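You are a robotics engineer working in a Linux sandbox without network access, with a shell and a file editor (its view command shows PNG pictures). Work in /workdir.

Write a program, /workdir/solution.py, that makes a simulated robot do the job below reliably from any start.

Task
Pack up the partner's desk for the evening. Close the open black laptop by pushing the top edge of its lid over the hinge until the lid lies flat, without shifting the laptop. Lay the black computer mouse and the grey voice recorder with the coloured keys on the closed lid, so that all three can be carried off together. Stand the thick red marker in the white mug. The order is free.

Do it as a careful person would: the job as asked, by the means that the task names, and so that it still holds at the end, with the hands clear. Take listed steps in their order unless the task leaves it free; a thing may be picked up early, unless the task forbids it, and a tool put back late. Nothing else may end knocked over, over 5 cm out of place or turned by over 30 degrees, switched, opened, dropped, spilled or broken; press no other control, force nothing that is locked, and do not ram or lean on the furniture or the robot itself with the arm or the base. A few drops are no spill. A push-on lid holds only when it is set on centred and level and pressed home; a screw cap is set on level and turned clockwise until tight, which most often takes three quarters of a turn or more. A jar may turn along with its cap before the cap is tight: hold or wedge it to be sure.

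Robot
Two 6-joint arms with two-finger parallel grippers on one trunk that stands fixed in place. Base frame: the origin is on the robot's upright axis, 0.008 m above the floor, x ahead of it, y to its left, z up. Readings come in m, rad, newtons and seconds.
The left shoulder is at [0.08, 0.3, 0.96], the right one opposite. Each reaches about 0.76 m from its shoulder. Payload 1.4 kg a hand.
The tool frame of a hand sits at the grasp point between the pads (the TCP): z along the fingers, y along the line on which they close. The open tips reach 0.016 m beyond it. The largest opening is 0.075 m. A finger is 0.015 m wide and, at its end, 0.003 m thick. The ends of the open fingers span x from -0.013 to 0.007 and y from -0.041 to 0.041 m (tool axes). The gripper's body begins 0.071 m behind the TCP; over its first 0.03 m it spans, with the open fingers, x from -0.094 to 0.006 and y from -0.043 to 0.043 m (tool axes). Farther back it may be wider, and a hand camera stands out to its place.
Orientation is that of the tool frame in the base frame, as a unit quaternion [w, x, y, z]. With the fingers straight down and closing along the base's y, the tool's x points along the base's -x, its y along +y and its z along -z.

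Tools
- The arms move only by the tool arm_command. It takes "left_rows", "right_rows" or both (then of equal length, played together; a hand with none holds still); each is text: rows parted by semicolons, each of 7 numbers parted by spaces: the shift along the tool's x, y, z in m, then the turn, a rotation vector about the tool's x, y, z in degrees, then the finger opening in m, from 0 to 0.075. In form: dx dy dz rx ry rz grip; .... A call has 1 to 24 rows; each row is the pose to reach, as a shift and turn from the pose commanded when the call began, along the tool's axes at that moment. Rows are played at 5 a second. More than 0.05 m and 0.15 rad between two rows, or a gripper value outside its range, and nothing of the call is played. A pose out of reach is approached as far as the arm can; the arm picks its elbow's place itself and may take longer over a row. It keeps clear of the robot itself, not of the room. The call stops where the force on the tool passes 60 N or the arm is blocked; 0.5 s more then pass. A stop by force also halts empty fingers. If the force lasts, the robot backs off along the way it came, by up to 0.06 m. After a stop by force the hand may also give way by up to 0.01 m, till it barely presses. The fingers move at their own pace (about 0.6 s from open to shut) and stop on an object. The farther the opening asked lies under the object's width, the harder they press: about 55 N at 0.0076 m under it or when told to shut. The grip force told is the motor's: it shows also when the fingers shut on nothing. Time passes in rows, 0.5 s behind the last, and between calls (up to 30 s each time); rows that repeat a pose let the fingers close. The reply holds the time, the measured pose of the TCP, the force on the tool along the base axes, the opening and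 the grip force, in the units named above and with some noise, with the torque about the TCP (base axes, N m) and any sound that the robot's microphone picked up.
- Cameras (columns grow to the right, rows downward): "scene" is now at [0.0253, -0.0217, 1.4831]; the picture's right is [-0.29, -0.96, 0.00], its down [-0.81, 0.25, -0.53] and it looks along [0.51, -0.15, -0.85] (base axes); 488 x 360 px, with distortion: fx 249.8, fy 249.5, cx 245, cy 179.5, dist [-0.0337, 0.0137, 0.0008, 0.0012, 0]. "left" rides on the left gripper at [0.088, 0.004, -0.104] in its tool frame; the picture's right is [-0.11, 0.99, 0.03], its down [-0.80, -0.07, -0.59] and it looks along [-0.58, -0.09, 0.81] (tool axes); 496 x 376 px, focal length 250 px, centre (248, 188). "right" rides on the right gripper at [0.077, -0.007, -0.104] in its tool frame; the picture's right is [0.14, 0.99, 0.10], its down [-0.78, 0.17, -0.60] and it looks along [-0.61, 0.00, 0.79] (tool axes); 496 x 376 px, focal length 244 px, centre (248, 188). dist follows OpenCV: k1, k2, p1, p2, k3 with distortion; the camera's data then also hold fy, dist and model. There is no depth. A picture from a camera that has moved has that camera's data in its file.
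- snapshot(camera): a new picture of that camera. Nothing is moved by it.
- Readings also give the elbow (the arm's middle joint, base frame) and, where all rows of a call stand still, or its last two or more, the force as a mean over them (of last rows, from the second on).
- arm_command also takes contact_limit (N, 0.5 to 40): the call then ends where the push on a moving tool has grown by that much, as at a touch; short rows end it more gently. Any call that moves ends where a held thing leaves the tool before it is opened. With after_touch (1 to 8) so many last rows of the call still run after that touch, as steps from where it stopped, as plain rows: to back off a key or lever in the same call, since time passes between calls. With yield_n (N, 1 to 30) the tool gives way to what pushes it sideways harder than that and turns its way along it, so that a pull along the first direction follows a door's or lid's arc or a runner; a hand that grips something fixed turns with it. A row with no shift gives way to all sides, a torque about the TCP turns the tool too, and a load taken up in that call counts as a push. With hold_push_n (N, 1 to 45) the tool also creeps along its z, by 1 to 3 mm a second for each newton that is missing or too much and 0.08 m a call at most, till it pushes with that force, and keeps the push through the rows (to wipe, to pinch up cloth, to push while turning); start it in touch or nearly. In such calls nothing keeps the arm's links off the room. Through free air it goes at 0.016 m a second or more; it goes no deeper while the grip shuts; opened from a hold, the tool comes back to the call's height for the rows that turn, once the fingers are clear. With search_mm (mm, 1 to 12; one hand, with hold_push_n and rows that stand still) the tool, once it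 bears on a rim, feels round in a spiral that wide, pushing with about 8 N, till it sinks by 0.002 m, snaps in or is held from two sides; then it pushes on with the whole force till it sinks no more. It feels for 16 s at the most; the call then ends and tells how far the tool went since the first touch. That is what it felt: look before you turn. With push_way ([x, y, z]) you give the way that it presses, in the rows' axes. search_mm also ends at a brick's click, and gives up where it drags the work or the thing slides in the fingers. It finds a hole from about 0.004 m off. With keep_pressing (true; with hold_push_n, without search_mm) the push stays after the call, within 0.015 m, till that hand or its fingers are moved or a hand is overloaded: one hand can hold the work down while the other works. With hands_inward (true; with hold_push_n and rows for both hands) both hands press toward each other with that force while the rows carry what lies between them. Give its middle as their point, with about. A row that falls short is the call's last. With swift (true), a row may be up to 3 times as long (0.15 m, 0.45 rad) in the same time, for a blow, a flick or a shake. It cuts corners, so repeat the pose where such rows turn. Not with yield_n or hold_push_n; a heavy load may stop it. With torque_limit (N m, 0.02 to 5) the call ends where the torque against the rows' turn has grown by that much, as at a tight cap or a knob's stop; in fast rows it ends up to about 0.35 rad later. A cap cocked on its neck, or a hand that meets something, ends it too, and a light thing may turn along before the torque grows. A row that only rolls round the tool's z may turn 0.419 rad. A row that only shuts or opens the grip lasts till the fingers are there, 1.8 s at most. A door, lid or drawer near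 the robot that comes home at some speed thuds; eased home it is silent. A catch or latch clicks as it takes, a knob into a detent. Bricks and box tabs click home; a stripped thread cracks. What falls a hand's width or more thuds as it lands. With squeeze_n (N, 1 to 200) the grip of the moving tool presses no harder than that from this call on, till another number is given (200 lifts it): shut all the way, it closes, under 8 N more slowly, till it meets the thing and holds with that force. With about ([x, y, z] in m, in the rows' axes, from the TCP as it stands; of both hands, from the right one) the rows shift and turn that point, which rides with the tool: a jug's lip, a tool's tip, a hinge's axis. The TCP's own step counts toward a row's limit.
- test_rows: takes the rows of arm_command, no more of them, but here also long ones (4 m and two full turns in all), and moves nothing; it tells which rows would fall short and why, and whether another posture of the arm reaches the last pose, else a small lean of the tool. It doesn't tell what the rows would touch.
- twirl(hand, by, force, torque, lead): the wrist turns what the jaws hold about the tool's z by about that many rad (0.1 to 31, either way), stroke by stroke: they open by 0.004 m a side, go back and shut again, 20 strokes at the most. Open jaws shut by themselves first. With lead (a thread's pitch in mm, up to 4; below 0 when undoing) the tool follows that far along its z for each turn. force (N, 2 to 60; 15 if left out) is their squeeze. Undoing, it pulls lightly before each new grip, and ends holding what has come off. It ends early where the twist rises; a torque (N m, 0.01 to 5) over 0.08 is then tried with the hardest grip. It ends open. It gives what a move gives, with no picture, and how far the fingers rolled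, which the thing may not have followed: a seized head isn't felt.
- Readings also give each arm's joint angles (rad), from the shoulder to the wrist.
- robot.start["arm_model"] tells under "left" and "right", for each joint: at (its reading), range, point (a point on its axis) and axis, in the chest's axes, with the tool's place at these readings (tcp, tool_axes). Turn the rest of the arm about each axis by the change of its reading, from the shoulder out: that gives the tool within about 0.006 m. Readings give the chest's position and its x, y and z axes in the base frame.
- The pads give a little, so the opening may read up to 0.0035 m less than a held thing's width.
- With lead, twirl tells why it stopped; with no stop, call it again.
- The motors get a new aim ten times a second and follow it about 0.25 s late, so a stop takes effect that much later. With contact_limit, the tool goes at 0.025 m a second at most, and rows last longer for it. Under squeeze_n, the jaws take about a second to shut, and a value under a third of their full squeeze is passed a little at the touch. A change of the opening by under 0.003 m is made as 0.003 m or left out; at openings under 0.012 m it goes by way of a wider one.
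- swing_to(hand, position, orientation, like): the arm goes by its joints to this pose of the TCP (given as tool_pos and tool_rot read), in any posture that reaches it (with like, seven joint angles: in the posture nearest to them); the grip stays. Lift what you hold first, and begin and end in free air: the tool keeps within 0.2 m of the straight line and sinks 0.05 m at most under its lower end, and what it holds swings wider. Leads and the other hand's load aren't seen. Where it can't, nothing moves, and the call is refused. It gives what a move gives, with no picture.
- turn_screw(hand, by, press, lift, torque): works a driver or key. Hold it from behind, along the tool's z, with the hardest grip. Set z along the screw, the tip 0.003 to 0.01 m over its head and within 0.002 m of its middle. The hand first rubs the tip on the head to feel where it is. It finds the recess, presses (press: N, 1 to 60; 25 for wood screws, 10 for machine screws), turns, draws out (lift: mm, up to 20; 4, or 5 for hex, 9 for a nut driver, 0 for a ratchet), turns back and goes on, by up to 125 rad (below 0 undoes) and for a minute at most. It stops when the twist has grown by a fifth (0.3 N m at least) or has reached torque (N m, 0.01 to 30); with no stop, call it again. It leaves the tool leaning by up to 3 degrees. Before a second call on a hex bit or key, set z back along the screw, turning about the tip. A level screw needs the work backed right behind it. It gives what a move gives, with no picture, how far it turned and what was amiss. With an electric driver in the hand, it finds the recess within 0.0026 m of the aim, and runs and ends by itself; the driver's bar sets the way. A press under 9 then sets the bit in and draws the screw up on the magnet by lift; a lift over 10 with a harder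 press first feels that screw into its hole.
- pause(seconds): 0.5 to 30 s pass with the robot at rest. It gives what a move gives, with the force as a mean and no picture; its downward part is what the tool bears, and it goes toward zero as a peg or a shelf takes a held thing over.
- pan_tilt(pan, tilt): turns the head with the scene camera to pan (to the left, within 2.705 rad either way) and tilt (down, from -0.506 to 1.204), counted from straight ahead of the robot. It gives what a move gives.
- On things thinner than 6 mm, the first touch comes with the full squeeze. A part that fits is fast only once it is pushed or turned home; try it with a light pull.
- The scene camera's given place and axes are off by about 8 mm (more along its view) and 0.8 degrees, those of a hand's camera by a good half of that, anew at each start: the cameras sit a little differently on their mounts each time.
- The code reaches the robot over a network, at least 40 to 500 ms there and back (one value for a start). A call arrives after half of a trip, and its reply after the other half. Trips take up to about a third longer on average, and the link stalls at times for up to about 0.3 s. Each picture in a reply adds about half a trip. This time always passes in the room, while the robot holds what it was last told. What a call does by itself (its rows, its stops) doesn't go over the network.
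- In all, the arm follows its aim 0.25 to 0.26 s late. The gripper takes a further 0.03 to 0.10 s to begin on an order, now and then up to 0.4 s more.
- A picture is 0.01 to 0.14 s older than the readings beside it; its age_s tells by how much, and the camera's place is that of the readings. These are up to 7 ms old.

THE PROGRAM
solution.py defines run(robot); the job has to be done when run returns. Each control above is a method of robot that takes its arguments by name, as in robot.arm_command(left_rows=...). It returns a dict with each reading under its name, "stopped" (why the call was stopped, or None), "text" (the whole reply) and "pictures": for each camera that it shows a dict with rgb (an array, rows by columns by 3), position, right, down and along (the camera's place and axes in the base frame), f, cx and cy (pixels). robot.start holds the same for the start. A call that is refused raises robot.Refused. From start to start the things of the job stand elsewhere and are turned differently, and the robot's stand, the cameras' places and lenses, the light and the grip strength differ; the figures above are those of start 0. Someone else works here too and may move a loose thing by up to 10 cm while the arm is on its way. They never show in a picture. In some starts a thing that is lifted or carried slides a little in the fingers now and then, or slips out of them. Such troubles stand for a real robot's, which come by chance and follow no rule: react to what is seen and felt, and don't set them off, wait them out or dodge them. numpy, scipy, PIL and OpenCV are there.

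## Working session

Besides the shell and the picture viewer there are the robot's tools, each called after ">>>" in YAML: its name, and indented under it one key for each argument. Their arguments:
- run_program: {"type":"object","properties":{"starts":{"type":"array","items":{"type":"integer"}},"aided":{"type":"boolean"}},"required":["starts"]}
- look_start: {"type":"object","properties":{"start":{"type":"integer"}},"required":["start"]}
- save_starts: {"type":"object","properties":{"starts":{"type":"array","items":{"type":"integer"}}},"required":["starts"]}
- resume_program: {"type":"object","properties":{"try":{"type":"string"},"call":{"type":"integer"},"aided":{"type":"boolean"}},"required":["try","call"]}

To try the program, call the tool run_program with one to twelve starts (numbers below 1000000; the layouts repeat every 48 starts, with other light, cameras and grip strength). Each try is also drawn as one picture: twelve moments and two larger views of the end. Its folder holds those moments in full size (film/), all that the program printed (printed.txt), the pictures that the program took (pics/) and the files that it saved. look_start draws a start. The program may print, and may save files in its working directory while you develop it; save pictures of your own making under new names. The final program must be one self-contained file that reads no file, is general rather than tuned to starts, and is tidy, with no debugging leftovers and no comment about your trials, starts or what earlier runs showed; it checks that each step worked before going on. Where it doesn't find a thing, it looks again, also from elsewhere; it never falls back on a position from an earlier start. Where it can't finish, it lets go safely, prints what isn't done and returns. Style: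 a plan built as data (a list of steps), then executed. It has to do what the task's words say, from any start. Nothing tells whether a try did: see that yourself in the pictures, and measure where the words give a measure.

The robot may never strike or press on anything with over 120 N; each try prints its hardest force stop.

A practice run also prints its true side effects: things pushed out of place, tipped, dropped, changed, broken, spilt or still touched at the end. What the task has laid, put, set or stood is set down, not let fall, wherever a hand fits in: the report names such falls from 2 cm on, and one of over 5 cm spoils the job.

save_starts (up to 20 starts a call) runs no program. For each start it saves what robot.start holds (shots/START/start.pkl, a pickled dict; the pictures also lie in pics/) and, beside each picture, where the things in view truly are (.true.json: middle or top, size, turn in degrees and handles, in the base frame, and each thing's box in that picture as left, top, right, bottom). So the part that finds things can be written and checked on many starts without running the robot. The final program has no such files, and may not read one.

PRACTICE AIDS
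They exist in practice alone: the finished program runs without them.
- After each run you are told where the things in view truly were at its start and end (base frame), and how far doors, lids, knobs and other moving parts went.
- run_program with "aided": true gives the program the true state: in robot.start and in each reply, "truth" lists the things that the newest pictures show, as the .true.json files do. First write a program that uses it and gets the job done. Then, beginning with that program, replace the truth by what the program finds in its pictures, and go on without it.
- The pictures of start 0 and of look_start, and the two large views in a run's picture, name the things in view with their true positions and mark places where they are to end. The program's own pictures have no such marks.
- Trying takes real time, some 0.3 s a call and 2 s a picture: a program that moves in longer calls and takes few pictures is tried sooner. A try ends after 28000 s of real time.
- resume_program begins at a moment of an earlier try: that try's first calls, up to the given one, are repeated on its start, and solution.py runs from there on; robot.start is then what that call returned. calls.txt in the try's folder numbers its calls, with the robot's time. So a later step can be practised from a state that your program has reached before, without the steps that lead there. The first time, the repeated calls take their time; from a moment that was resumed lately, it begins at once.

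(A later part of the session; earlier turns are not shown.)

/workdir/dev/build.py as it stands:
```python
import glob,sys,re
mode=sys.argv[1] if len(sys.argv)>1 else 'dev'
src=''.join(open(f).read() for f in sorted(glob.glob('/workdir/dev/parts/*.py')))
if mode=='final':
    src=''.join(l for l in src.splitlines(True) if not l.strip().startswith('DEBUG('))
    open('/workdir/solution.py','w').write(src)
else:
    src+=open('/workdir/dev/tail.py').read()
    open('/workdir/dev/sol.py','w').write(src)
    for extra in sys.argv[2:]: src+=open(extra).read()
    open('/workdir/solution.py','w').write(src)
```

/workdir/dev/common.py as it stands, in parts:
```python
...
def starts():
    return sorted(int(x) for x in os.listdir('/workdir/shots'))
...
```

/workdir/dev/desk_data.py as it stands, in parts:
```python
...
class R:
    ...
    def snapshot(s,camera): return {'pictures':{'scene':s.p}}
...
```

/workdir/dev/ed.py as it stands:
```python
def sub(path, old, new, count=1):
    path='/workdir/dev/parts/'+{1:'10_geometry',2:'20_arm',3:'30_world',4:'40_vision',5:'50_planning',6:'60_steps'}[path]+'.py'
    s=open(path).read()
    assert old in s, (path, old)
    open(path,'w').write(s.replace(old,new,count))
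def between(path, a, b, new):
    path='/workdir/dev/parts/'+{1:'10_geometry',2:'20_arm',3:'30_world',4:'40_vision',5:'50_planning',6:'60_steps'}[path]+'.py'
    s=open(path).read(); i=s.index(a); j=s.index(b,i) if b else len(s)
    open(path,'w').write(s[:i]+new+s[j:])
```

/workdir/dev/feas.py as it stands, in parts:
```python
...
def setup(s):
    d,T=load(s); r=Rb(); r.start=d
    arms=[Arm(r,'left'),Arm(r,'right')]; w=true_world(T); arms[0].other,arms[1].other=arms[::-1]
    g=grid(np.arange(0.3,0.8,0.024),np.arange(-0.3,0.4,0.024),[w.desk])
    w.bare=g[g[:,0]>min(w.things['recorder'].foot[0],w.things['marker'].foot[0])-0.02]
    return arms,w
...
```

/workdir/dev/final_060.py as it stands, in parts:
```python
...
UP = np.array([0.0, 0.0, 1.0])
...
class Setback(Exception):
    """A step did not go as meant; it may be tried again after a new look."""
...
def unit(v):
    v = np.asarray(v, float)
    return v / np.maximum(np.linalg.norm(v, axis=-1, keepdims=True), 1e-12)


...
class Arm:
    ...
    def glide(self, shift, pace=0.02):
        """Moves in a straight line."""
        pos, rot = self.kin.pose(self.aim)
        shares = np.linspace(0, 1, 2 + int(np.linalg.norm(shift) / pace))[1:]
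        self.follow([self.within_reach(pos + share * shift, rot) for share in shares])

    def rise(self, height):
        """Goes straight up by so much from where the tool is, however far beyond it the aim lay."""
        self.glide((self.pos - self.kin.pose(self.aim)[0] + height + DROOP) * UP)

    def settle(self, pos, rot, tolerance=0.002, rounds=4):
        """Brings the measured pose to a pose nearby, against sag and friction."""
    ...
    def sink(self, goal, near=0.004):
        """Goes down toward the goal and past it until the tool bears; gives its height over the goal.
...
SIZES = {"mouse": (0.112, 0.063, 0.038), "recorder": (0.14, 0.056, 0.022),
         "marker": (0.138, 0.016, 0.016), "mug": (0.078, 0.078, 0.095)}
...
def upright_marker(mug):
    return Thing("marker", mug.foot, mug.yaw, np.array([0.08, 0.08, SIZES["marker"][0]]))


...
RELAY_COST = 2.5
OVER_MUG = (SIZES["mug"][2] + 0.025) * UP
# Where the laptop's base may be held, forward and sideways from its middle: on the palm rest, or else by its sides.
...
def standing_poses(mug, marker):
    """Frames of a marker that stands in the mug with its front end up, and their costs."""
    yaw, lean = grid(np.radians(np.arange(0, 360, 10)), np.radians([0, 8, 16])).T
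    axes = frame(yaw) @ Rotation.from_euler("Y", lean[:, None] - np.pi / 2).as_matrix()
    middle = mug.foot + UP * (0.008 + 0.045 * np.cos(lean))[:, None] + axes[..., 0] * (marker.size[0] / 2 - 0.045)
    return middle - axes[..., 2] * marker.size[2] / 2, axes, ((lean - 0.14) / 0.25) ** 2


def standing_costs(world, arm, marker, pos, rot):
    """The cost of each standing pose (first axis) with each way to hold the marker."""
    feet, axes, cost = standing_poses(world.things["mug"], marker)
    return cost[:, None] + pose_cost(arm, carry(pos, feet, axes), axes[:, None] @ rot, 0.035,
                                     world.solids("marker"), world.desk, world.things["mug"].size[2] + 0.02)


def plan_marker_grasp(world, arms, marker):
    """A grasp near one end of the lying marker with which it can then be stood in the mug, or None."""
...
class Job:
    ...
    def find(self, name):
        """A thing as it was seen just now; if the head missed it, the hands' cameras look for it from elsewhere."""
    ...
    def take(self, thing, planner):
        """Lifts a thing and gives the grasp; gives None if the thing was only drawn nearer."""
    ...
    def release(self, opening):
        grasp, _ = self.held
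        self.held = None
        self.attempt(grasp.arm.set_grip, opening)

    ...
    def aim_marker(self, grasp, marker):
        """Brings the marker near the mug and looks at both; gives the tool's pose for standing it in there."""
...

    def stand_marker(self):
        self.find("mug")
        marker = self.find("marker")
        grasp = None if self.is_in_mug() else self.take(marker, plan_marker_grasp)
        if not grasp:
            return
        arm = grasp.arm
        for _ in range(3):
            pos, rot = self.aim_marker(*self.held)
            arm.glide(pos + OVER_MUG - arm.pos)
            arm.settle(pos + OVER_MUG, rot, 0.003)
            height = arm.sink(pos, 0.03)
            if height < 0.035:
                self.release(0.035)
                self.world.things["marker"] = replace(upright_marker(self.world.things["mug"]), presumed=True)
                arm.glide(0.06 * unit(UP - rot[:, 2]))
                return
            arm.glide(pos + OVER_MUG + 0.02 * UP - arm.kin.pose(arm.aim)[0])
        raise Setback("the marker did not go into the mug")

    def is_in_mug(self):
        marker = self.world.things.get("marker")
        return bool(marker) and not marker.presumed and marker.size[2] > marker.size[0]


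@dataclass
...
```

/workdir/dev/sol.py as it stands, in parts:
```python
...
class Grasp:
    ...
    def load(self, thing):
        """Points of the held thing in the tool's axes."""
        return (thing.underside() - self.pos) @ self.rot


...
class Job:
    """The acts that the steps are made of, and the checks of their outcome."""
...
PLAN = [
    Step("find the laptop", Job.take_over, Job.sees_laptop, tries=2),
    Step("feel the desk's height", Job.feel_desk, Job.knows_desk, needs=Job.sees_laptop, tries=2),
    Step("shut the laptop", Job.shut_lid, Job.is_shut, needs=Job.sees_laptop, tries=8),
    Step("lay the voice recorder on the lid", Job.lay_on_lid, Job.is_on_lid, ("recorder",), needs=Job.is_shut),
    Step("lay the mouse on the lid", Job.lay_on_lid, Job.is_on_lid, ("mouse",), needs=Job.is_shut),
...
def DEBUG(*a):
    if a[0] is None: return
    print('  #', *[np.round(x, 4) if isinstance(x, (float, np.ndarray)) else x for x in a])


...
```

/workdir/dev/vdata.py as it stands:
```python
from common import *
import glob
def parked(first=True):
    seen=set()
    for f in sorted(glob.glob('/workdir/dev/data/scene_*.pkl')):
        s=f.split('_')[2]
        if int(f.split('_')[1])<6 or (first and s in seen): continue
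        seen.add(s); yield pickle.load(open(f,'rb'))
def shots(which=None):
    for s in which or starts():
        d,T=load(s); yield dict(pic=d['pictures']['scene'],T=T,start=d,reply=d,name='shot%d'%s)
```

>>> run_program:
  starts: [43852]
  aided: true

```text
start 43852: the program ran to its end; ended at 369 s after 272 calls; force stops 0; side effects: none; picture: runs/061_start43852/film.png
truly, at the start (base frame, m): partner laptop lid middle [0.548, -0.263, 0.895], turned to 104.2 degrees (shut 0.0, open 105.0); computer mouse middle [0.628, 0.088, 0.777], turned 145.0 degrees; partner laptop middle [0.563, -0.113, 0.764], turned 174.0 degrees; voice recorder middle [0.414, 0.163, 0.768], turned -131.0 degrees; marker middle [0.507, 0.332, 0.766], turned -37.0 degrees; mug middle [0.654, 0.229, 0.804], turned 84.0 degrees; voice recorder play key middle [0.377, 0.194, 0.781], slid to -0.0 (shut 0.0, open 0.002); voice recorder stop key middle [0.394, 0.18, 0.781], slid to -0.0 (shut 0.0, open 0.002); voice recorder record key middle [0.411, 0.165, 0.781], slid to -0.0 (shut 0.0, open 0.002); partner laptop print key middle [0.41, -0.141, 0.771], slid to -0.0 (shut 0.0, open 0.002); summons sheet middle [0.79, 0.438, 0.757], its own corners [[0.629, 0.523, 0.758], [0.656, 0.315, 0.758], [0.95, 0.353, 0.757], [0.923, 0.562, 0.757]], 100% lying open
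truly, at the end (base frame, m): partner laptop lid middle [0.563, -0.112, 0.778], turned to -0.0 degrees (shut 0.0, open 105.0); computer mouse middle [0.572, -0.121, 0.801], turned 171.0 degrees; partner laptop middle [0.563, -0.113, 0.764], turned 174.0 degrees; voice recorder middle [0.473, -0.101, 0.792], turned 175.0 degrees; marker middle [0.658, 0.203, 0.826], turned -60.0 degrees; mug middle [0.654, 0.229, 0.804], turned 84.0 degrees
truly, parts that move: partner laptop lid turns from 0 (shut) to 105 (open) degrees: 104.2 at the start, -0 to 104.2 on the way, -0 at the end; voice recorder play key slides from 0 (shut) to 2 (open) mm: -0 at the start, -0 to -0 on the way, -0 at the end; voice recorder stop key slides from 0 (shut) to 2 (open) mm: -0 at the start, -0 to -0 on the way, -0 at the end; voice recorder record key slides from 0 (shut) to 2 (open) mm: -0 at the start, -0 to -0 on the way, -0 at the end; partner laptop print key slides from 0 (shut) to 2 (open) mm: -0 at the start, -0 to -0 on the way, -0 at the end; partner laptop power key slides from 0 (shut) to 2 (open) mm: -0 at the start, -0 to -0 on the way, -0 at the end
The desk is packed up.
```

```bash
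cd /workdir; cat > solution.py <<'E'
import numpy as np
def run(robot):
    s=robot.start
    print(s['left_tool_pos'],s['left_tool_rot'],s['left_width'],s['left_force'])
    r=robot.snapshot(camera='scene')
    r2=robot.snapshot(camera='left')
    for t in r2['truth']:
        if t['name'] in('mug','marker'): print({k:v for k,v in t.items() if k in('name','centre','yaw','tilt','size')})
E
```

```text
(no output)
```

>>> resume_program:
  try: "060_start43852"
  call: 273
  aided: true

```text
start 43852: the program ran to its end; ended at 376 s after 2 calls; force stops 0; side effects: marker is still touched; picture: runs/062_start43852/film.png
truly, at the start (base frame, m): partner laptop lid middle [0.548, -0.263, 0.895], turned to 104.2 degrees (shut 0.0, open 105.0); computer mouse middle [0.628, 0.088, 0.777], turned 145.0 degrees; partner laptop middle [0.563, -0.113, 0.764], turned 174.0 degrees; voice recorder middle [0.414, 0.163, 0.768], turned -131.0 degrees; marker middle [0.507, 0.332, 0.766], turned -37.0 degrees; mug middle [0.654, 0.229, 0.804], turned 84.0 degrees; voice recorder play key middle [0.377, 0.194, 0.781], slid to -0.0 (shut 0.0, open 0.002); voice recorder stop key middle [0.394, 0.18, 0.781], slid to -0.0 (shut 0.0, open 0.002); voice recorder record key middle [0.411, 0.165, 0.781], slid to -0.0 (shut 0.0, open 0.002); partner laptop print key middle [0.41, -0.141, 0.771], slid to -0.0 (shut 0.0, open 0.002); summons sheet middle [0.79, 0.438, 0.757], its own corners [[0.629, 0.523, 0.758], [0.656, 0.315, 0.758], [0.95, 0.353, 0.757], [0.923, 0.562, 0.757]], 100% lying open
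truly, at the end (base frame, m): partner laptop lid middle [0.563, -0.112, 0.778], turned to -0.0 degrees (shut 0.0, open 105.0); computer mouse middle [0.466, -0.095, 0.801], turned -8.0 degrees; partner laptop middle [0.563, -0.113, 0.764], turned 174.0 degrees; voice recorder middle [0.578, -0.122, 0.792], turned 170.0 degrees; marker middle [0.651, 0.215, 0.921], turned 3.0 degrees; mug middle [0.658, 0.19, 0.804], turned 100.0 degrees; court diary middle [0.867, 0.169, 0.797], turned -81.0 degrees; paper stack middle [0.897, 0.167, 0.771], turned -81.0 degrees; summons sheet middle [0.79, 0.438, 0.757], its own corners [[0.629, 0.523, 0.758], [0.656, 0.315, 0.758], [0.95, 0.353, 0.757], [0.923, 0.562, 0.757]], 100% lying open
truly, parts that move: partner laptop lid turns from 0 (shut) to 105 (open) degrees: 104.2 at the start, -0 to 104.2 on the way, -0 at the end; voice recorder play key slides from 0 (shut) to 2 (open) mm: -0 at the start, -0 to -0 on the way, -0 at the end; voice recorder stop key slides from 0 (shut) to 2 (open) mm: -0 at the start, -0 to -0 on the way, -0 at the end; voice recorder record key slides from 0 (shut) to 2 (open) mm: -0 at the start, -0 to -0 on the way, -0 at the end; partner laptop print key slides from 0 (shut) to 2 (open) mm: -0 at the start, -0 to -0 on the way, -0 at the end
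[0.6478, 0.2076, 0.9914] [0.692, -0.121, 0.702, 0.122] 0.0144 [-0.4, 2.3, 0.4]
{'name': 'marker', 'centre': [0.651, 0.215, 0.921], 'size': [0.138, 0.015, 0.018], 'yaw': 3.0, 'tilt': 81}
{'name': 'mug', 'centre': [0.658, 0.19, 0.804], 'size': [0.116, 0.078, 0.095], 'yaw': 100.0, 'tilt': 0}
```

>>> resume_program:
  try: "060_start43852"
  call: 271
  aided: true

```text
start 43852: the program ran to its end; ended at 373 s after 2 calls; force stops 0; side effects: marker is still touched; picture: runs/063_start43852/film.png
truly, at the start (base frame, m): partner laptop lid middle [0.548, -0.263, 0.895], turned to 104.2 degrees (shut 0.0, open 105.0); computer mouse middle [0.628, 0.088, 0.777], turned 145.0 degrees; partner laptop middle [0.563, -0.113, 0.764], turned 174.0 degrees; voice recorder middle [0.414, 0.163, 0.768], turned -131.0 degrees; marker middle [0.507, 0.332, 0.766], turned -37.0 degrees; mug middle [0.654, 0.229, 0.804], turned 84.0 degrees; voice recorder play key middle [0.377, 0.194, 0.781], slid to -0.0 (shut 0.0, open 0.002); voice recorder stop key middle [0.394, 0.18, 0.781], slid to -0.0 (shut 0.0, open 0.002); voice recorder record key middle [0.411, 0.165, 0.781], slid to -0.0 (shut 0.0, open 0.002); partner laptop print key middle [0.41, -0.141, 0.771], slid to -0.0 (shut 0.0, open 0.002); summons sheet middle [0.79, 0.438, 0.757], its own corners [[0.629, 0.523, 0.758], [0.656, 0.315, 0.758], [0.95, 0.353, 0.757], [0.923, 0.562, 0.757]], 100% lying open
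truly, at the end (base frame, m): partner laptop lid middle [0.563, -0.112, 0.778], turned to -0.0 degrees (shut 0.0, open 105.0); computer mouse middle [0.466, -0.095, 0.801], turned -8.0 degrees; partner laptop middle [0.563, -0.113, 0.764], turned 174.0 degrees; voice recorder middle [0.578, -0.122, 0.792], turned 170.0 degrees; marker middle [0.649, 0.286, 0.921], turned 12.0 degrees; mug middle [0.654, 0.229, 0.804], turned 84.0 degrees; summons sheet middle [0.79, 0.438, 0.757], its own corners [[0.629, 0.523, 0.758], [0.656, 0.315, 0.758], [0.95, 0.353, 0.757], [0.923, 0.562, 0.757]], 100% lying open; court diary middle [0.867, 0.169, 0.797], turned -81.0 degrees; paper stack middle [0.897, 0.167, 0.771], turned -81.0 degrees
truly, parts that move: partner laptop lid turns from 0 (shut) to 105 (open) degrees: 104.2 at the start, -0 to 104.2 on the way, -0 at the end; voice recorder play key slides from 0 (shut) to 2 (open) mm: -0 at the start, -0 to -0 on the way, -0 at the end; voice recorder stop key slides from 0 (shut) to 2 (open) mm: -0 at the start, -0 to -0 on the way, -0 at the end; voice recorder record key slides from 0 (shut) to 2 (open) mm: -0 at the start, -0 to -0 on the way, -0 at the end; partner laptop print key slides from 0 (shut) to 2 (open) mm: -0 at the start, -0 to -0 on the way, -0 at the end
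[0.6465, 0.2825, 0.9914] [0.691, -0.124, 0.702, 0.123] 0.0144 [1.4, 1.3, 1.3]
{'name': 'marker', 'centre': [0.649, 0.286, 0.921], 'size': [0.138, 0.015, 0.018], 'yaw': 12.0, 'tilt': 80}
{'name': 'mug', 'centre': [0.654, 0.229, 0.804], 'size': [0.116, 0.078, 0.095], 'yaw': 84.0, 'tilt': 0}
```

```bash
cd /workdir; cat dev/parts/40_vision.py | sed -n '/^def find_tip/,/^def /p'; sed -n '/^class Eyes/,$p' dev/parts/40_vision.py; ls runs/062_start43852/pics runs/063_start43852/pics; grep -n SIZES dev/parts/30_world.py
```

```text
def find_tip(view, colour, root, tip, doubt):
    """Where, on its own level, the tip of a rod of that colour is seen; None if it is not near where it should be."""
    points = tip + doubt * grid(*[np.linspace(-1.2, 1.2, 101)] * 2, [0.0]).reshape(101, 101, 3)
    labels, count = ndimage.label(view.sample(view.colours[colour], points) > 0.42)
    if not count:
        return None
    points = points[labels == np.bincount(labels[labels > 0]).argmax()]
    to_root, to_tip = root - view.origin, tip - view.origin
    reach = points @ unit(to_tip - to_root * to_tip[2] / to_root[2])
    seen = points[reach > reach.max() - 0.009].mean(axis=0)
    return seen if np.linalg.norm(seen - tip) < doubt and len(points) > 100 else None


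FINDERS = {"recorder": find_recorder, "mug": find_mug, "marker": find_marker, "mouse": find_thing}


class Eyes:
    """Finds the things with the head's camera and looks closer with those of the hands."""

    GLANCES = [(0.0, 0.95), (0.3, 0.8), (-0.3, 0.8)]

    def __init__(self, robot, world):
        self.robot, self.world, self.glance = robot, world, None
        self.sightings = {camera: [] for camera in robot.start["pictures"]}
        self.corrections = {camera: np.zeros(6) for camera in self.sightings}
        self.head = None

    def look(self, camera, glance=GLANCES[0]):
        if camera == "scene" and glance != self.glance:
            self.robot.pan_tilt(pan=glance[0], tilt=glance[1])
            self.glance = glance
        picture = self.robot.snapshot(camera=camera)["pictures"][camera]
        return View(picture, self.corrections[camera], self.world.desk, 2 if camera == "scene" else 1)

    def survey(self):
        """Brings the world up to date; what is missed is looked for again with the head turned."""
        world = self.world
        world.unseen = {"laptop", *SIZES}
        for glance in self.GLANCES:
            view = self.look("scene", glance)
            laptop = find_laptop(view, world.desk, world.laptop)
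            if not laptop:
                continue
            if "laptop" in world.unseen:
                world.laptop, self.head, first_view = laptop, view.origin, view
                world.unseen.remove("laptop")
            view.blank_laptop(laptop)
            for name, find in FINDERS.items():
                thing = find(view, world, name)
                if thing and name in world.unseen:
                    world.things[name] = thing
                    world.unseen.remove(name)
                if name in world.things:
                    view.blank((thing or world.things[name]).solids()[:1])
            if not world.unseen:
                break
        if "laptop" in world.unseen:
            raise Setback("the laptop is not to be seen")
        world.edge = find_edge(first_view, world)
        world.bare = find_bare(first_view, world)
        DEBUG('survey', REPORT(world))

    def calibrate(self, camera, arm):
        """Corrects a camera's place on its mount so that it sees the arm's shut fingertips where they are read."""
        view, tip = self.look(camera), arm.pos + arm.rot @ TIP
        seen = find_tip(view, "dark", arm.pos - 0.004 * arm.rot[:, 0], tip, 0.042 if camera == "scene" else 0.014)
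        DEBUG('tip', camera, arm.side, None if seen is None else np.round((seen - tip) * 1000, 1))
        if seen is None:
            return
        old = self.corrections[camera]
        self.sightings[camera].append([(view.axes @ (tip - view.origin) - old[:3]) @ turn(old[3:]),
                                       unit(view.axes @ (seen - view.origin))])
        places, rays = np.swapaxes(self.sightings[camera], 0, 1)
        doubts = np.array([0.006, 0.006, 0.01, 0.01, 0.01, 0.01])

        def misfit(change):
            shift, swing = np.split(change * doubts, 2)
            return np.r_[(unit(places @ turn(swing).T + shift) - rays).ravel() / 0.004, change]

        self.corrections[camera] = doubts * least_squares(misfit, np.zeros(6)).x

    def inspect(self, arm, thing, least):
        """The thing where the arm has to go for it: as the hand's camera sees it, allowing for the arm's own errors.

        A fit farther afield counts only if it is much better; one by the body alone, without the colours, never does.
        """
        view, steps, fits = self.look(arm.side), np.linspace(-3, 3, 9), []
        body = {"dark": BODY} if thing.name == "recorder" and not self.world.is_raised(thing) else {}
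        thing = replace(thing, looks={**PATCHES[thing.name], **body})
        doubts = np.diag([0.0, 0.0, 0.0, 0.09, 0.04 * (thing.name == "mouse")])
        for spread in (0.004, 0.016):
            doubts[:3, :3] = np.linalg.cholesky(0.01 * np.linalg.inv(arm.stiffness) + np.diag(1 - UP) * spread ** 2).T
            fits.append(view.fit(thing, doubts, [12, 7, 4], 0.008, grid(steps, steps, steps, [0.0], [0.0])))
        near, far = (qualities[0] for _, qualities in fits)
        seen, qualities = fits[1] if far > 1.5 * near + 0.15 else fits[0]
        DEBUG('inspect', thing.name, np.round(qualities, 2), np.round((seen.foot - thing.foot) * 1000, 1), round((seen.yaw - thing.yaw) / DEG, 1), REPORT(World(things={thing.name: seen}, unseen=set())))
        DEBUG(NOTE(view, thing, seen))
        if qualities.sum() < least * np.sqrt(len(qualities)) or qualities[:len(PATCHES[thing.name])].sum() < 0.025:
            raise Setback(f"the {thing.name} is no longer where it was seen")
        return seen

    def search(self, arm, name):
        """Looks for a thing from a raised hand, whose view is lined up by the things that the head sees, too."""
        world, view = self.world, self.look(arm.side)
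        fingers = [Solid(arm.pos + arm.rot @ [-0.003, 0.0, z], arm.rot, np.array([0.01, thickness + 0.004, 0.01]))
                   for z, _, thickness in FINGER]
        view.blank_laptop(world.laptop)
        view.blank(fingers)
        found = {other: find(view, world, other) for other, find in FINDERS.items()}
        shifts = [world.things[other].foot - thing.foot for other, thing in found.items()
                  if thing and other not in world.unseen]
        shifts = [shift * (1 - UP) for shift in shifts if np.linalg.norm(shift) < 0.06] or [np.zeros(3)]
        DEBUG('search', name, found[name] and REPORT(World(things={name: found[name]}, unseen=set())), np.round(np.array(shifts) * 1000).tolist())
        if found[name]:
            world.things[name] = replace(found[name], foot=found[name].foot + np.median(shifts, axis=0))
            world.unseen.remove(name)
class Eyes:
    """Finds the things with the head's camera and looks closer with those of the hands."""

    GLANCES = [(0.0, 0.95), (0.3, 0.8), (-0.3, 0.8)]

    def __init__(self, robot, world):
        self.robot, self.world, self.glance = robot, world, None
        self.sightings = {camera: [] for camera in robot.start["pictures"]}
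        self.corrections = {camera: np.zeros(6) for camera in self.sightings}
        self.head = None

    def look(self, camera, glance=GLANCES[0]):
        if camera == "scene" and glance != self.glance:
            self.robot.pan_tilt(pan=glance[0], tilt=glance[1])
            self.glance = glance
        picture = self.robot.snapshot(camera=camera)["pictures"][camera]
        return View(picture, self.corrections[camera], self.world.desk, 2 if camera == "scene" else 1)

    def survey(self):
        """Brings the world up to date; what is missed is looked for again with the head turned."""
        world = self.world
        world.unseen = {"laptop", *SIZES}
        for glance in self.GLANCES:
            view = self.look("scene", glance)
            laptop = find_laptop(view, world.desk, world.laptop)
            if not laptop:
                continue
            if "laptop" in world.unseen:
                world.laptop, self.head, first_view = laptop, view.origin, view
                world.unseen.remove("laptop")
            view.blank_laptop(laptop)
            for name, find in FINDERS.items():
                thing = find(view, world, name)
                if thing and name in world.unseen:
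                    world.things[name] = thing
                    world.unseen.remove(name)
                if name in world.things:
                    view.blank((thing or world.things[name]).solids()[:1])
            if not world.unseen:
                break
        if "laptop" in world.unseen:
            raise Setback("the laptop is not to be seen")
        world.edge = find_edge(first_view, world)
        world.bare = find_bare(first_view, world)
        DEBUG('survey', REPORT(world))

    def calibrate(self, camera, arm):
        """Corrects a camera's place on its mount so that it sees the arm's shut fingertips where they are read."""
        view, tip = self.look(camera), arm.pos + arm.rot @ TIP
        seen = find_tip(view, "dark", arm.pos - 0.004 * arm.rot[:, 0], tip, 0.042 if camera == "scene" else 0.014)
        DEBUG('tip', camera, arm.side, None if seen is None else np.round((seen - tip) * 1000, 1))
        if seen is None:
            return
        old = self.corrections[camera]
        self.sightings[camera].append([(view.axes @ (tip - view.origin) - old[:3]) @ turn(old[3:]),
                                       unit(view.axes @ (seen - view.origin))])
        places, rays = np.swapaxes(self.sightings[camera], 0, 1)
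        doubts = np.array([0.006, 0.006, 0.01, 0.01, 0.01, 0.01])

        def misfit(change):
            shift, swing = np.split(change * doubts, 2)
            return np.r_[(unit(places @ turn(swing).T + shift) - rays).ravel() / 0.004, change]

        self.corrections[camera] = doubts * least_squares(misfit, np.zeros(6)).x

    def inspect(self, arm, thing, least):
        """The thing where the arm has to go for it: as the hand's camera sees it, allowing for the arm's own errors.

        A fit farther afield counts only if it is much better; one by the body alone, without the colours, never does.
        """
        view, steps, fits = self.look(arm.side), np.linspace(-3, 3, 9), []
        body = {"dark": BODY} if thing.name == "recorder" and not self.world.is_raised(thing) else {}
        thing = replace(thing, looks={**PATCHES[thing.name], **body})
        doubts = np.diag([0.0, 0.0, 0.0, 0.09, 0.04 * (thing.name == "mouse")])
        for spread in (0.004, 0.016):
            doubts[:3, :3] = np.linalg.cholesky(0.01 * np.linalg.inv(arm.stiffness) + np.diag(1 - UP) * spread ** 2).T
            fits.append(view.fit(thing, doubts, [12, 7, 4], 0.008, grid(steps, steps, steps, [0.0], [0.0])))
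        near, far = (qualities[0] for _, qualities in fits)
        seen, qualities = fits[1] if far > 1.5 * near + 0.15 else fits[0]
        DEBUG('inspect', thing.name, np.round(qualities, 2), np.round((seen.foot - thing.foot) * 1000, 1), round((seen.yaw - thing.yaw) / DEG, 1), REPORT(World(things={thing.name: seen}, unseen=set())))
        DEBUG(NOTE(view, thing, seen))
        if qualities.sum() < least * np.sqrt(len(qualities)) or qualities[:len(PATCHES[thing.name])].sum() < 0.025:
            raise Setback(f"the {thing.name} is no longer where it was seen")
        return seen

    def search(self, arm, name):
        """Looks for a thing from a raised hand, whose view is lined up by the things that the head sees, too."""
        world, view = self.world, self.look(arm.side)
        fingers = [Solid(arm.pos + arm.rot @ [-0.003, 0.0, z], arm.rot, np.array([0.01, thickness + 0.004, 0.01]))
                   for z, _, thickness in FINGER]
        view.blank_laptop(world.laptop)
        view.blank(fingers)
        found = {other: find(view, world, other) for other, find in FINDERS.items()}
        shifts = [world.things[other].foot - thing.foot for other, thing in found.items()
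                  if thing and other not in world.unseen]
        shifts = [shift * (1 - UP) for shift in shifts if np.linalg.norm(shift) < 0.06] or [np.zeros(3)]
        DEBUG('search', name, found[name] and REPORT(World(things={name: found[name]}, unseen=set())), np.round(np.array(shifts) * 1000).tolist())
        if found[name]:
            world.things[name] = replace(found[name], foot=found[name].foot + np.median(shifts, axis=0))
            world.unseen.remove(name)
runs/062_start43852/pics:
313_scene.json
313_scene.png
314_left.json
314_left.png

runs/063_start43852/pics:
309_scene.json
309_scene.png
310_scene.json
310_scene.png
311_left.json
311_left.png
8:SIZES = {"mouse": (0.112, 0.063, 0.038), "recorder": (0.14, 0.056, 0.022),
89:    return Thing("marker", mug.foot, mug.yaw, np.array([0.08, 0.08, SIZES["marker"][0]]))
145:    unseen: set = field(default_factory=lambda: {"laptop", *SIZES})
```

```bash
cd /workdir; cp solution.py dev/probe.py; cp dev/final_060.py solution.py; sed -n 8,10p dev/parts/30_world.py; grep -a -n -e 'marker' -e 'mug' -e '^down' -e '^grip' -e '^desk' runs/061_start43852/debug.txt | tail -14 | cut -c1-220; python3 - <<'E'
from PIL import Image
W=Image.new('RGB',(496*2,376))
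W.paste(Image.open('/workdir/runs/060_start43852/pics/288_left.png'),(0,0))
W.paste(Image.open('/workdir/runs/063_start43852/pics/311_left.png'),(496,0))
W.save('/tmp/m.png')
E
```

```text
SIZES = {"mouse": (0.112, 0.063, 0.038), "recorder": (0.14, 0.056, 0.022),
         "marker": (0.138, 0.016, 0.016), "mug": (0.078, 0.078, 0.095)}
CUBE = grid([-1, 1], [-1, 1], [-1, 1])
189:  #    red in mug 0.0
190:  #    cand marker 0.55 [0.51 0.32]
193:  # survey L(-5,-9,-1|-0 a0.0/-0.0) rec(2,-9,-1|0) mug(-1,0,-1|-114) mar(4,-7,-1|-3) mou(-9,4,6|11)
194:  # STEP stand the marker in the mug
195:  # marker cost 0.8846 pick 0.1742
198:  # inspect marker [0.68] [4.  1.7 3.1] 3.5 mar(8,-6,2|0)
200:  # inspect marker [0.65] [4.3 2.9 3.6] 3.8 mar(8,-4,2|1)
202:  # inspect marker [0.67] [5.2 1.7 3.1] 3.6 mar(9,-6,2|1)
210:  #    cand mug [0.91 0.61]
211:  # mug mug(0,-1,-1|-114) [0. 0. 0.] tip True [-9. -7.  0.]
225:  # in mug 0.0167 0.0144
230:  #    cand mug [0.9  0.61]
231:  #    red in mug 0.2916704
234:  # survey L(-4,-9,-1|-0 a0.0/-0.0) rec(-1,-4,-1|-2) mug(1,-6,-1|-34) mar(-5,1,-6|-70) mou(-12,-3,6|27)
```

View /tmp/m.png

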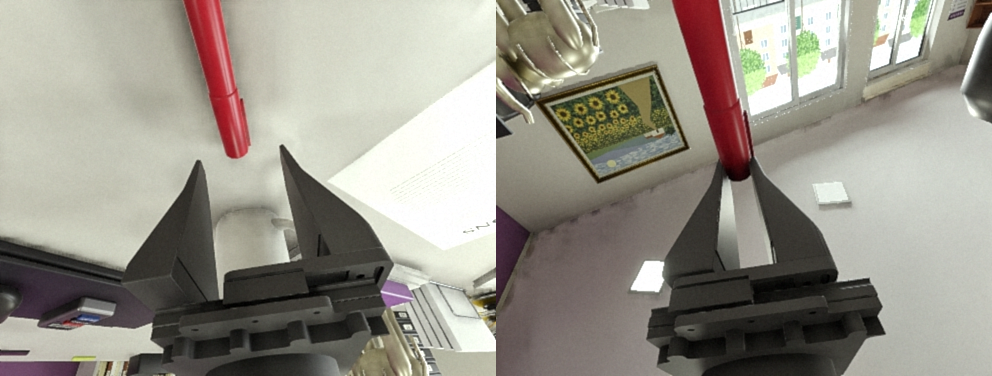

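```bash
cd /workdir; cat > dev/rim.py <<'E'
import pickle,glob,sys,re,numpy as np
from scipy.spatial.transform import Rotation as R
rows=[]
for f in sorted(glob.glob('/workdir/runs/*/log.pkl')):
    run=f.split('/')[-2]
    if int(run[:3])<int(sys.argv[1]): continue
    try: log=pickle.load(open(f,'rb'))
    except Exception: continue
    last=None
    for i,(n,kw,r) in enumerate(log):
        if 'left_tool_pos' in r: last=r
        T={t['name']:t for t in r.get('truth',[]) or []}
        m,g=T.get('marker'),T.get('mug')
        if n=='snapshot' and m and g and m['tilt']>40 and m['centre'][2]-g['centre'][2]>0.06:
            c=np.array(m['centre']); side=min(('left','right'),key=lambda s:np.linalg.norm(np.array(last[s+'_tool_pos'])-c))
            p=np.array(last[side+'_tool_pos']); rot=R.from_quat(np.roll(last[side+'_tool_rot'],-1)).as_matrix()
            tip=c[2]-m['size'][0]/2*np.sin(np.radians(m['tilt']))
            rim=g['centre'][2]+g['size'][2]/2
            h=re.findall(r'# in mug (\S+)',open(f.replace('log.pkl','debug.txt'),errors='ignore').read())
            rows.append((round((tip-rim)*1000),run,np.round((c-p)@rot*1000).tolist(),m['tilt'],h))
rows.sort()
print(len(rows),np.percentile([r[0] for r in rows],[0,5,25,50,75,100]))
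for r in rows[:12]+rows[-4:]: print(r)
hs=sorted(float(x) for r in {r[1]:r for r in rows}.values() for x in r[4]); print(np.round(np.percentile(hs,[0,5,25,50,75,90,95,100]),3), hs[-12:])
E
python3 dev/rim.py 30
```

```text
70 [ 9.   12.45 22.25 31.5  42.5  60.  ]
(9, '037_start21', [-60.0, 2.0, 29.0], 95, [])
(11, '056_start164', [66.0, -5.0, 20.0], 83, ['0.0215'])
(11, '059_start85', [60.0, -5.0, 31.0], 82, ['0.0207'])
(12, '037_start21', [-60.0, 3.0, 30.0], 96, [])
(13, '034_start33', [62.0, -6.0, 6.0], 82, ['0.0186'])
(13, '061_start43852', [58.0, 2.0, 7.0], 81, ['0.0167'])
(14, '040_start81', [58.0, -7.0, 9.0], 81, ['0.0152'])
(14, '059_start92', [59.0, 3.0, 15.0], 81, ['0.0164'])
(17, '056_start1013', [-46.0, 2.0, 47.0], 89, ['0.01'])
(18, '037_start20', [60.0, -6.0, 8.0], 84, ['0.0154'])
(18, '041_start54', [58.0, -1.0, 15.0], 81, ['0.0151'])
(19, '038_start21', [-56.0, 6.0, 26.0], 93, ['0.0091'])
(53, '037_start22', [23.0, 1.0, -2.0], 83, ['-0.0208'])
(55, '038_start22', [22.0, 6.0, -3.0], 85, ['-0.0215'])
(56, '040_start52', [21.0, 4.0, 4.0], 89, ['-0.0248'])
(60, '037_start13', [19.0, 3.0, -10.0], 82, ['-0.0252'])
[-0.025 -0.02  -0.011  0.     0.009  0.015  0.017  0.022] [0.0121, 0.0124, 0.0135, 0.0139, 0.0151, 0.0152, 0.0154, 0.0164, 0.0167, 0.0186, 0.0207, 0.0215]
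```

```bash
cd /workdir; grep -n -i mug dev/tail.py; cat > dev/rim2.py <<'E'
import pickle,glob,sys,re,numpy as np
rows=[]
for f in sorted(glob.glob('/workdir/runs/*/log.pkl')):
    run=f.split('/')[-2]
    if int(run[:3])<int(sys.argv[1]): continue
    try: log=pickle.load(open(f,'rb'))
    except Exception: continue
    last=None; above=False; mug0=None
    txt=open(f.replace('log.pkl','debug.txt'),errors='ignore').read()
    for i,(n,kw,r) in enumerate(log):
        if 'left_tool_pos' in r: last=r
        T={t['name']:t for t in r.get('truth',[]) or []}
        m,g=T.get('marker'),T.get('mug')
        if not(m and g and m['tilt']>40): above=False; continue
        c=np.array(m['centre']); side=min(('left','right'),key=lambda s:np.linalg.norm(np.array(last[s+'_tool_pos'])-c))
        p=np.array(last[side+'_tool_pos'])
        t,y=np.radians([m['tilt'],m['yaw']])
        ax=min((np.array([s*np.cos(t)*np.cos(y),s*np.cos(t)*np.sin(y),np.sin(t)]) for s in(1,-1)),key=lambda a:np.linalg.norm(c+0.042*a-p))
        tip=c-ax*m['size'][0]/2; rim=g['centre'][2]+g['size'][2]/2
        gy=np.radians(g['yaw']); body=np.array(g['centre'][:2])-(g['size'][0]-g['size'][1])/2*np.array([np.cos(gy),np.sin(gy)])
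        if tip[2]>rim: above=True; keep=(tip[:2]-body,c[:2]-body)
        elif above:
            above=False; u=body/np.linalg.norm(body); v=np.array([-u[1],u[0]])
            rows.append((round(np.linalg.norm(keep[0])*1000),run,[round(keep[0]@u*1000),round(keep[0]@v*1000)],[round(keep[1]@u*1000),round(keep[1]@v*1000)],m['tilt'],re.findall(r'# in mug (\S+)',txt),re.findall(r'# mug .* tip (.*)',txt)))
rows.sort(reverse=True)
print(len(rows),np.percentile([r[0] for r in rows],[0,25,50,75,90,100]))
for r in rows[:22]: print(r)
E
python3 dev/rim2.py 37
```

```text
32:            out.append('%s(%d,%d,%d|%.0f)' % (n[:3], *np.round((t.foot - w.things[n].foot) * 1000), wrap(t.yaw - w.things[n].yaw, np.pi * (1 + (n == 'mug'))) / DEG))
75:    desk = T['mug']['foot_top_z'][0] if 'mug' in T else T['partner laptop']['foot_top_z'][0]
79:    for n, k in [('mouse', 'computer mouse'), ('recorder', 'voice recorder'), ('marker', 'marker'), ('mug', 'mug')]:
83:        if n == 'mug': foot = foot - 0.019 * heading(yaw)
70 [ 2.    9.25 13.   20.   25.4  84.  ]
(84, '037_start21', [-59, -61], [-61, -60], 79, [], [])
(81, '037_start21', [-54, -60], [-59, -57], 83, [], [])
(80, '037_start21', [-50, -62], [-57, -58], 90, [], [])
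(45, '059_start85', [44, -7], [35, -5], 82, ['0.0207'], ['True [ -2. -22.  -0.]'])
(34, '038_start27', [33, -9], [23, -4], 81, ['0.0111'], ['True [-13.  -4.  -0.]'])
(29, '056_start1012', [-29, 1], [-22, 1], 85, ['-0.0174'], ['True [10.  8.  0.]'])
(29, '037_start13', [-28, -3], [-19, 0], 82, ['-0.0252'], ['False None'])
(25, '040_start81', [25, -2], [14, -1], 82, ['0.0152'], ['True [-15. -15.   0.]'])
(24, '056_start1039', [-16, -18], [-10, -12], 84, ['0.0009'], ['False None'])
(23, '056_start164', [23, 5], [15, 3], 83, ['0.0215'], ['False None'])
(23, '038_start25', [21, -11], [17, -2], 82, ['0.0028'], ['True [-9. -1. -0.]'])
(22, '056_start127', [-20, -9], [-16, -4], 85, ['0.0006'], ['False None'])
(22, '041_start57', [-22, -1], [-11, 0], 81, ['-0.0084'], ['True None'])
(22, '040_start74', [22, -2], [12, -4], 82, ['0.0029'], ['True [-7.  2.  0.]'])
(22, '040_start63', [-21, 1], [-12, 1], 82, ['-0.0157'], ['True [ 1. -0.  0.]'])
(22, '038_start31', [-18, -13], [-10, -8], 82, ['0.0018'], ['False None'])
(21, '059_start218', [21, -2], [9, -1], 80, ['0.0139'], ['False None'])
(20, '061_start43852', [17, -11], [12, -2], 82, ['0.0167'], ['True [-9. -7.  0.]'])
(20, '059_start160', [11, -17], [11, -4], 79, ['0.0009'], ['True [-8.  2.  0.]'])
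(20, '056_start147', [20, 2], [12, 3], 83, ['-0.0007'], ['False None'])
(19, '059_start87', [19, -1], [10, 2], 82, ['-0.0013'], ['False None'])
(19, '052_start38', [-17, -8], [-11, -3], 83, ['-0.0087'], ['True [ 15. -23.  -0.]'])
```

```bash
cd /workdir/dev; cat feas.py | head -40; sed -n 66,100p tail.py; ls ../shots | wc -l; cat ed.py
```

```text
from common import *
import sol,time,sys
from sol import *
class Rb: pass
def setup(s):
    d,T=load(s); r=Rb(); r.start=d
    arms=[Arm(r,'left'),Arm(r,'right')]; w=true_world(T); arms[0].other,arms[1].other=arms[::-1]
    g=grid(np.arange(0.3,0.8,0.024),np.arange(-0.3,0.4,0.024),[w.desk])
    w.bare=g[g[:,0]>min(w.things['recorder'].foot[0],w.things['marker'].foot[0])-0.02]
    return arms,w
def desc(g):
    z=g.rot[:,2]; return '%s t%.0f l%.0f'%(g.arm.side[0],np.degrees(np.arctan2(z[0],-z[2])),np.degrees(np.arcsin(z[1])))
if __name__=='__main__':
  out=[]
  sol.DEBUG=lambda *a: out.append(' '.join('%.1f'%x if np.ndim(x)==0 else str(x) for x in a[1:2]+a[(2 if a[0].startswith('drag') else 9):] if not isinstance(x,str)))
  for s in [int(a) for a in sys.argv[1:]] or starts():
    arms,w=setup(s); t=time.time(); out.clear()
    for a in arms:
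        path=route(World(),a,a.rest); gaps=clearance(*a.spheres(path,OPEN),w.solids()[1:]); out.append('%d/%d'%(gaps[0]*1000,gaps.min()*1000))
    w.laptop.angle=0
    for n in ['recorder','mouse','marker']:
        for i in range(4):
            try: g=(plan_marker_grasp if n=='marker' else plan_transfer)(w,arms,w.things[n]) or plan_drag(w,arms,w.things[n],True)
            except Setback as e: out.append(str(e)); break
            if g.drags: w.things[n]=replace(w.things[n],foot=g.foot); out.append(n[:3]+' DRAG'); continue
            if n=='marker': out.append('mar '+desc(g)); break
            w.things[n]=replace(w.things[n],foot=g.foot,yaw=g.yaw)
            out.append(n[:3]+' '+desc(g)+(' |' if g.foot[2]>w.desk+0.01 else ' RELAY'))
            if g.foot[2]>w.desk+0.01: break
    print(s,'%.0fs'%(time.time()-t),' '.join(out),flush=True)
            except Exception:
                print(traceback.format_exc()[-900:])
    finally:
        open('debug.txt', 'w').write(buf.getvalue())
        print(''.join(l for l in buf.getvalue().splitlines(True) if not l.startswith('  #')), end='')
        pickle.dump(log, open('log.pkl', 'wb'))


def true_world(T):
    desk = T['mug']['foot_top_z'][0] if 'mug' in T else T['partner laptop']['foot_top_z'][0]
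    w = World(desk)
    t = T['partner laptop']
    w.laptop = Laptop(np.array([*t['centre'][:2], desk]), (t['yaw'] - 90) * DEG, T['partner laptop lid']['now'] * DEG)
    for n, k in [('mouse', 'computer mouse'), ('recorder', 'voice recorder'), ('marker', 'marker'), ('mug', 'mug')]:
        if k not in T: continue
        t = T[k]; foot = np.array([*t['centre'][:2], t['foot_top_z'][0]]); yaw = t['yaw'] * DEG; size = np.array(SIZES[n])
        if n in ('mouse', 'recorder'): yaw += np.pi / 2; size = np.array(t['size'])[[1, 0, 2]]
        if n == 'mug': foot = foot - 0.019 * heading(yaw)
        w.things[n] = Thing(n, foot, yaw, size)
    return w
56
def sub(path, old, new, count=1):
    path='/workdir/dev/parts/'+{1:'10_geometry',2:'20_arm',3:'30_world',4:'40_vision',5:'50_planning',6:'60_steps'}[path]+'.py'
    s=open(path).read()
    assert old in s, (path, old)
    open(path,'w').write(s.replace(old,new,count))
def between(path, a, b, new):
    path='/workdir/dev/parts/'+{1:'10_geometry',2:'20_arm',3:'30_world',4:'40_vision',5:'50_planning',6:'60_steps'}[path]+'.py'
    s=open(path).read(); i=s.index(a); j=s.index(b,i) if b else len(s)
    open(path,'w').write(s[:i]+new+s[j:])
```

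```bash
cd /workdir/dev; cat > feas_mar.py <<'E'
from feas import *
from multiprocessing import Pool
def one(s):
    res=[]
    sol.DEBUG=lambda *a: res.append(round(float(a[1]),1))
    arms,w=setup(s); w.laptop.angle=0
    for n in('mouse','recorder'): w.things.pop(n,None)
    for extra in (0.02,0.05):
        sol.OVER_MUG=(SIZES['mug'][2]+extra)*UP
        if not plan_marker_grasp(w,arms,w.things['marker']): res.append(None)
    return s,res
if __name__=='__main__':
    print([r for r in Pool(4).map(one,starts()) if r[1][0]!=r[1][1] or r[1][0] is None])
E
python3 - <<'E'
from ed import *
sub(5,'''OVER_MUG = (SIZES["mug"][2] + 0.025) * UP''','''# How high the marker is carried over the mug's floor: clear of the rim even if it has slid down in the fingers.
OVER_MUG = (SIZES["mug"][2] + 0.05) * UP
MUG_FLOOR = 0.008''')
sub(5,'''UP * (0.008 + 0.045 * np.cos(lean))[:, None] + axes[..., 0] * (marker.size[0] / 2 - 0.045)''','''np.outer(MUG_FLOOR + 0.045 * np.cos(lean), UP) + axes[..., 0] * (marker.size[0] / 2 - 0.045)''')
sub(5,'''world.desk, world.things["mug"].size[2] + 0.02)''','''world.desk, OVER_MUG[2])''')
between(6,'    def stand_marker(self):','    def is_in_mug','''    def stand_marker(self):
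        """Lowers the marker into the mug; a tip that meets the rim early was judged too near the head, and vice versa."""
        self.find("mug")
        marker = self.find("marker")
        grasp = None if self.is_in_mug() else self.take(marker, plan_marker_grasp)
        if not grasp:
            return
        arm, depth, early = grasp.arm, SIZES["mug"][2] - MUG_FLOOR, 0.0
        for _ in range(3):
            pos, rot = self.aim_marker(*self.held)
            pos = pos + early * unit((self.eyes.head - pos) * (1 - UP))
            arm.glide(pos + OVER_MUG - arm.pos)
            arm.settle(pos + OVER_MUG, rot, 0.003)
            height = arm.sink(pos, 0.03)
            DEBUG('in mug', height, arm.width)
            if height < depth / 2:
                self.release(0.035)
                self.world.things["marker"] = replace(upright_marker(self.world.things["mug"]), presumed=True)
                arm.glide(0.06 * unit(UP - rot[:, 2]))
                return
            early = np.clip(height - depth, -0.02, 0.02)
            arm.rise(OVER_MUG[2] - height)
        raise Setback("the marker did not go into the mug")

''')
sub(6,'''        """Lowers the marker into the mug; a tip that meets the rim early was judged too near the head, and vice versa."""''','''        """Lowers the marker into the mug; the earlier its tip meets the rim, the farther off it is than it looked."""''')
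E
python3 build.py dev; cp final_060.py ../solution.py; OMP_NUM_THREADS=1 python3 feas_mar.py; grep -n snapshot ../runs/061_start43852/calls.txt | tail -7
```

```text
[(5, [6.4, 7.5]), (21, [2.1, 3.0]), (34, [2.3, 2.7]), (53, [6.3, 7.1])]
193:193 257.3 s snapshot
225:225 301.3 s snapshot
229:229 311.4 s snapshot
231:231 313.0 s snapshot
236:236 317.5 s snapshot
252:252 342.3 s snapshot
272:272 368.7 s snapshot
```

```bash
cd /workdir/dev; cat > exp_rim.py <<'E'

_aim = Job.aim_marker
def _biased(self, grasp, marker):
    pos, rot = _aim(self, grasp, marker)
    out = unit((pos - self.eyes.head) * (1 - UP))
    return pos + 0.027 * out - 0.008 * UP, rot
Job.aim_marker = _biased
PLAN[2:5] = []
E
python3 build.py dev exp_rim.py
```

```text
(no output)
```

>>> resume_program:
  try: "061_start43852"
  call: 225
  aided: true

```text
start 43852: the program ran to its end; ended at 460 s after 103 calls; force stops 0; side effects: none; picture: runs/064_start43852/film.png
truly, at the start (base frame, m): partner laptop lid middle [0.548, -0.263, 0.895], turned to 104.2 degrees (shut 0.0, open 105.0); computer mouse middle [0.628, 0.088, 0.777], turned 145.0 degrees; partner laptop middle [0.563, -0.113, 0.764], turned 174.0 degrees; voice recorder middle [0.414, 0.163, 0.768], turned -131.0 degrees; marker middle [0.507, 0.332, 0.766], turned -37.0 degrees; mug middle [0.654, 0.229, 0.804], turned 84.0 degrees; voice recorder play key middle [0.377, 0.194, 0.781], slid to -0.0 (shut 0.0, open 0.002); voice recorder stop key middle [0.394, 0.18, 0.781], slid to -0.0 (shut 0.0, open 0.002); voice recorder record key middle [0.411, 0.165, 0.781], slid to -0.0 (shut 0.0, open 0.002); partner laptop print key middle [0.41, -0.141, 0.771], slid to -0.0 (shut 0.0, open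 0.002); summons sheet middle [0.79, 0.438, 0.757], its own corners [[0.629, 0.523, 0.758], [0.656, 0.315, 0.758], [0.95, 0.353, 0.757], [0.923, 0.562, 0.757]], 100% lying open
truly, at the end (base frame, m): partner laptop lid middle [0.563, -0.112, 0.778], turned to -0.0 degrees (shut 0.0, open 105.0); computer mouse middle [0.572, -0.121, 0.801], turned 171.0 degrees; partner laptop middle [0.563, -0.113, 0.764], turned 174.0 degrees; voice recorder middle [0.473, -0.101, 0.792], turned 175.0 degrees; marker middle [0.661, 0.206, 0.826], turned -58.0 degrees; mug middle [0.656, 0.23, 0.804], turned 84.0 degrees; voice recorder record key middle [0.474, -0.097, 0.805], slid to -0.0 (shut 0.0, open 0.002)
truly, parts that move: partner laptop lid turns from 0 (shut) to 105 (open) degrees: 104.2 at the start, -0 to 104.2 on the way, -0 at the end; voice recorder play key slides from 0 (shut) to 2 (open) mm: -0 at the start, -0 to -0 on the way, -0 at the end; voice recorder stop key slides from 0 (shut) to 2 (open) mm: -0 at the start, -0 to -0 on the way, -0 at the end; voice recorder record key slides from 0 (shut) to 2 (open) mm: -0 at the start, -0 to -0 on the way, -0 at the end; partner laptop print key slides from 0 (shut) to 2 (open) mm: -0 at the start, -0 to -0 on the way, -0 at the end
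The desk is packed up.
```

```bash
cd /workdir; cp dev/final_060.py solution.py; d=$(ls -d runs/* | tail -1); echo $d; grep -a -v -e cand $d/debug.txt | tail -50 | cut -c1-150
```

```text
runs/064_start43852
  # inspect marker [0.67] [1.7 5.5 4.5] 0.7 mar(5,-3,3|0)
  #    snap 44 left
  # inspect marker [0.65] [3.2 6.5 4.7] 1.1 mar(6,-2,3|1)
  #    snap 46 left
  # inspect marker [0.66] [1.6 6.4 4.3] 1.1 mar(5,-2,3|1)
  #    sink [ 0.6 -0.1 15.8] 6
  #    sink [ 0.9 -0.4 12.6] 0
  #    sink [ 1.6 -0.8  8.8] 0
  #    sink [0.2 0.4 2.3] 0
  #    sink [ 0.1 -0.2 -2.6] 0
  #    sink [ 0.6  0.1 -5.1] 2
  #    sink [ 0.6 -0.2 -5.4] 7
  #    sink [ 0.6 -0.1 -5.7] 12
  # down -0.0057
  # grip 0.0166 [ 5.   3.3 -5.2]
  #    snap 64 scene
  # mug mug(-3,-3,-1|-114) [ 0.  0. -0.] tip True [-8. -1.  0.]
  #    sink [ -1.   -0.2 133.5] 0
  #    sink [ 1.100e+00 -1.000e-01  1.229e+02] 0
  #    sink [ 1.900e+00 -1.000e-01  1.115e+02] 0
  #    sink [  1.5  -1.4 107.2] 8
  #    sink [  3.9   0.  106.5] 19
  #    sink [  5.3   0.2 104.8] 29
  #    sink [  8.1   0.6 102.2] 39
  # in mug 0.1022 0.0166
  #    snap 76 scene
  # mug mug(-3,-3,-1|-114) [ 0.  0. -0.] tip True [-7.  0.  0.]
  #    sink [  2.9   0.3 137.9] 6
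  #    sink [  4.7   0.3 125.1] 0
  #    sink [  1.1   0.3 113.6] 0
  #    sink [  2.4   1.  101.8] 0
  #    sink [ 1.3  0.4 90.9] 0
  #    sink [ 0.5  0.1 78.2] 0
  #    sink [ 0.8  0.6 64.8] 0
  #    sink [-0.1  0.9 52.3] 0
  #    sink [-0.8  0.7 40.4] 0
  #    sink [-1.8  0.1 32. ] 0
  #    sink [-2.1 -1.2 24.7] 0
  #    sink [-0.5  0.1 21.4] 0
  #    sink [ 0.4  0.6 21.1] 5
  #    sink [ 0.9  0.  20.9] 9
  # in mug 0.0209 0.0166
  #    snap 97 scene
  #    red in mug 0.30045608
  #    snap 99 scene
  #    red in mug 0.30281803
  #    snap 101 scene
  #    red in mug 0.27554166
  # survey L(2,-7,-1|180 a85.1/-0.0) mug(-2,-5,-1|-34) mar(-9,0,-6|-72) mou(165,226,-18|23) unseen {'recorder'}
The desk is packed up.
```

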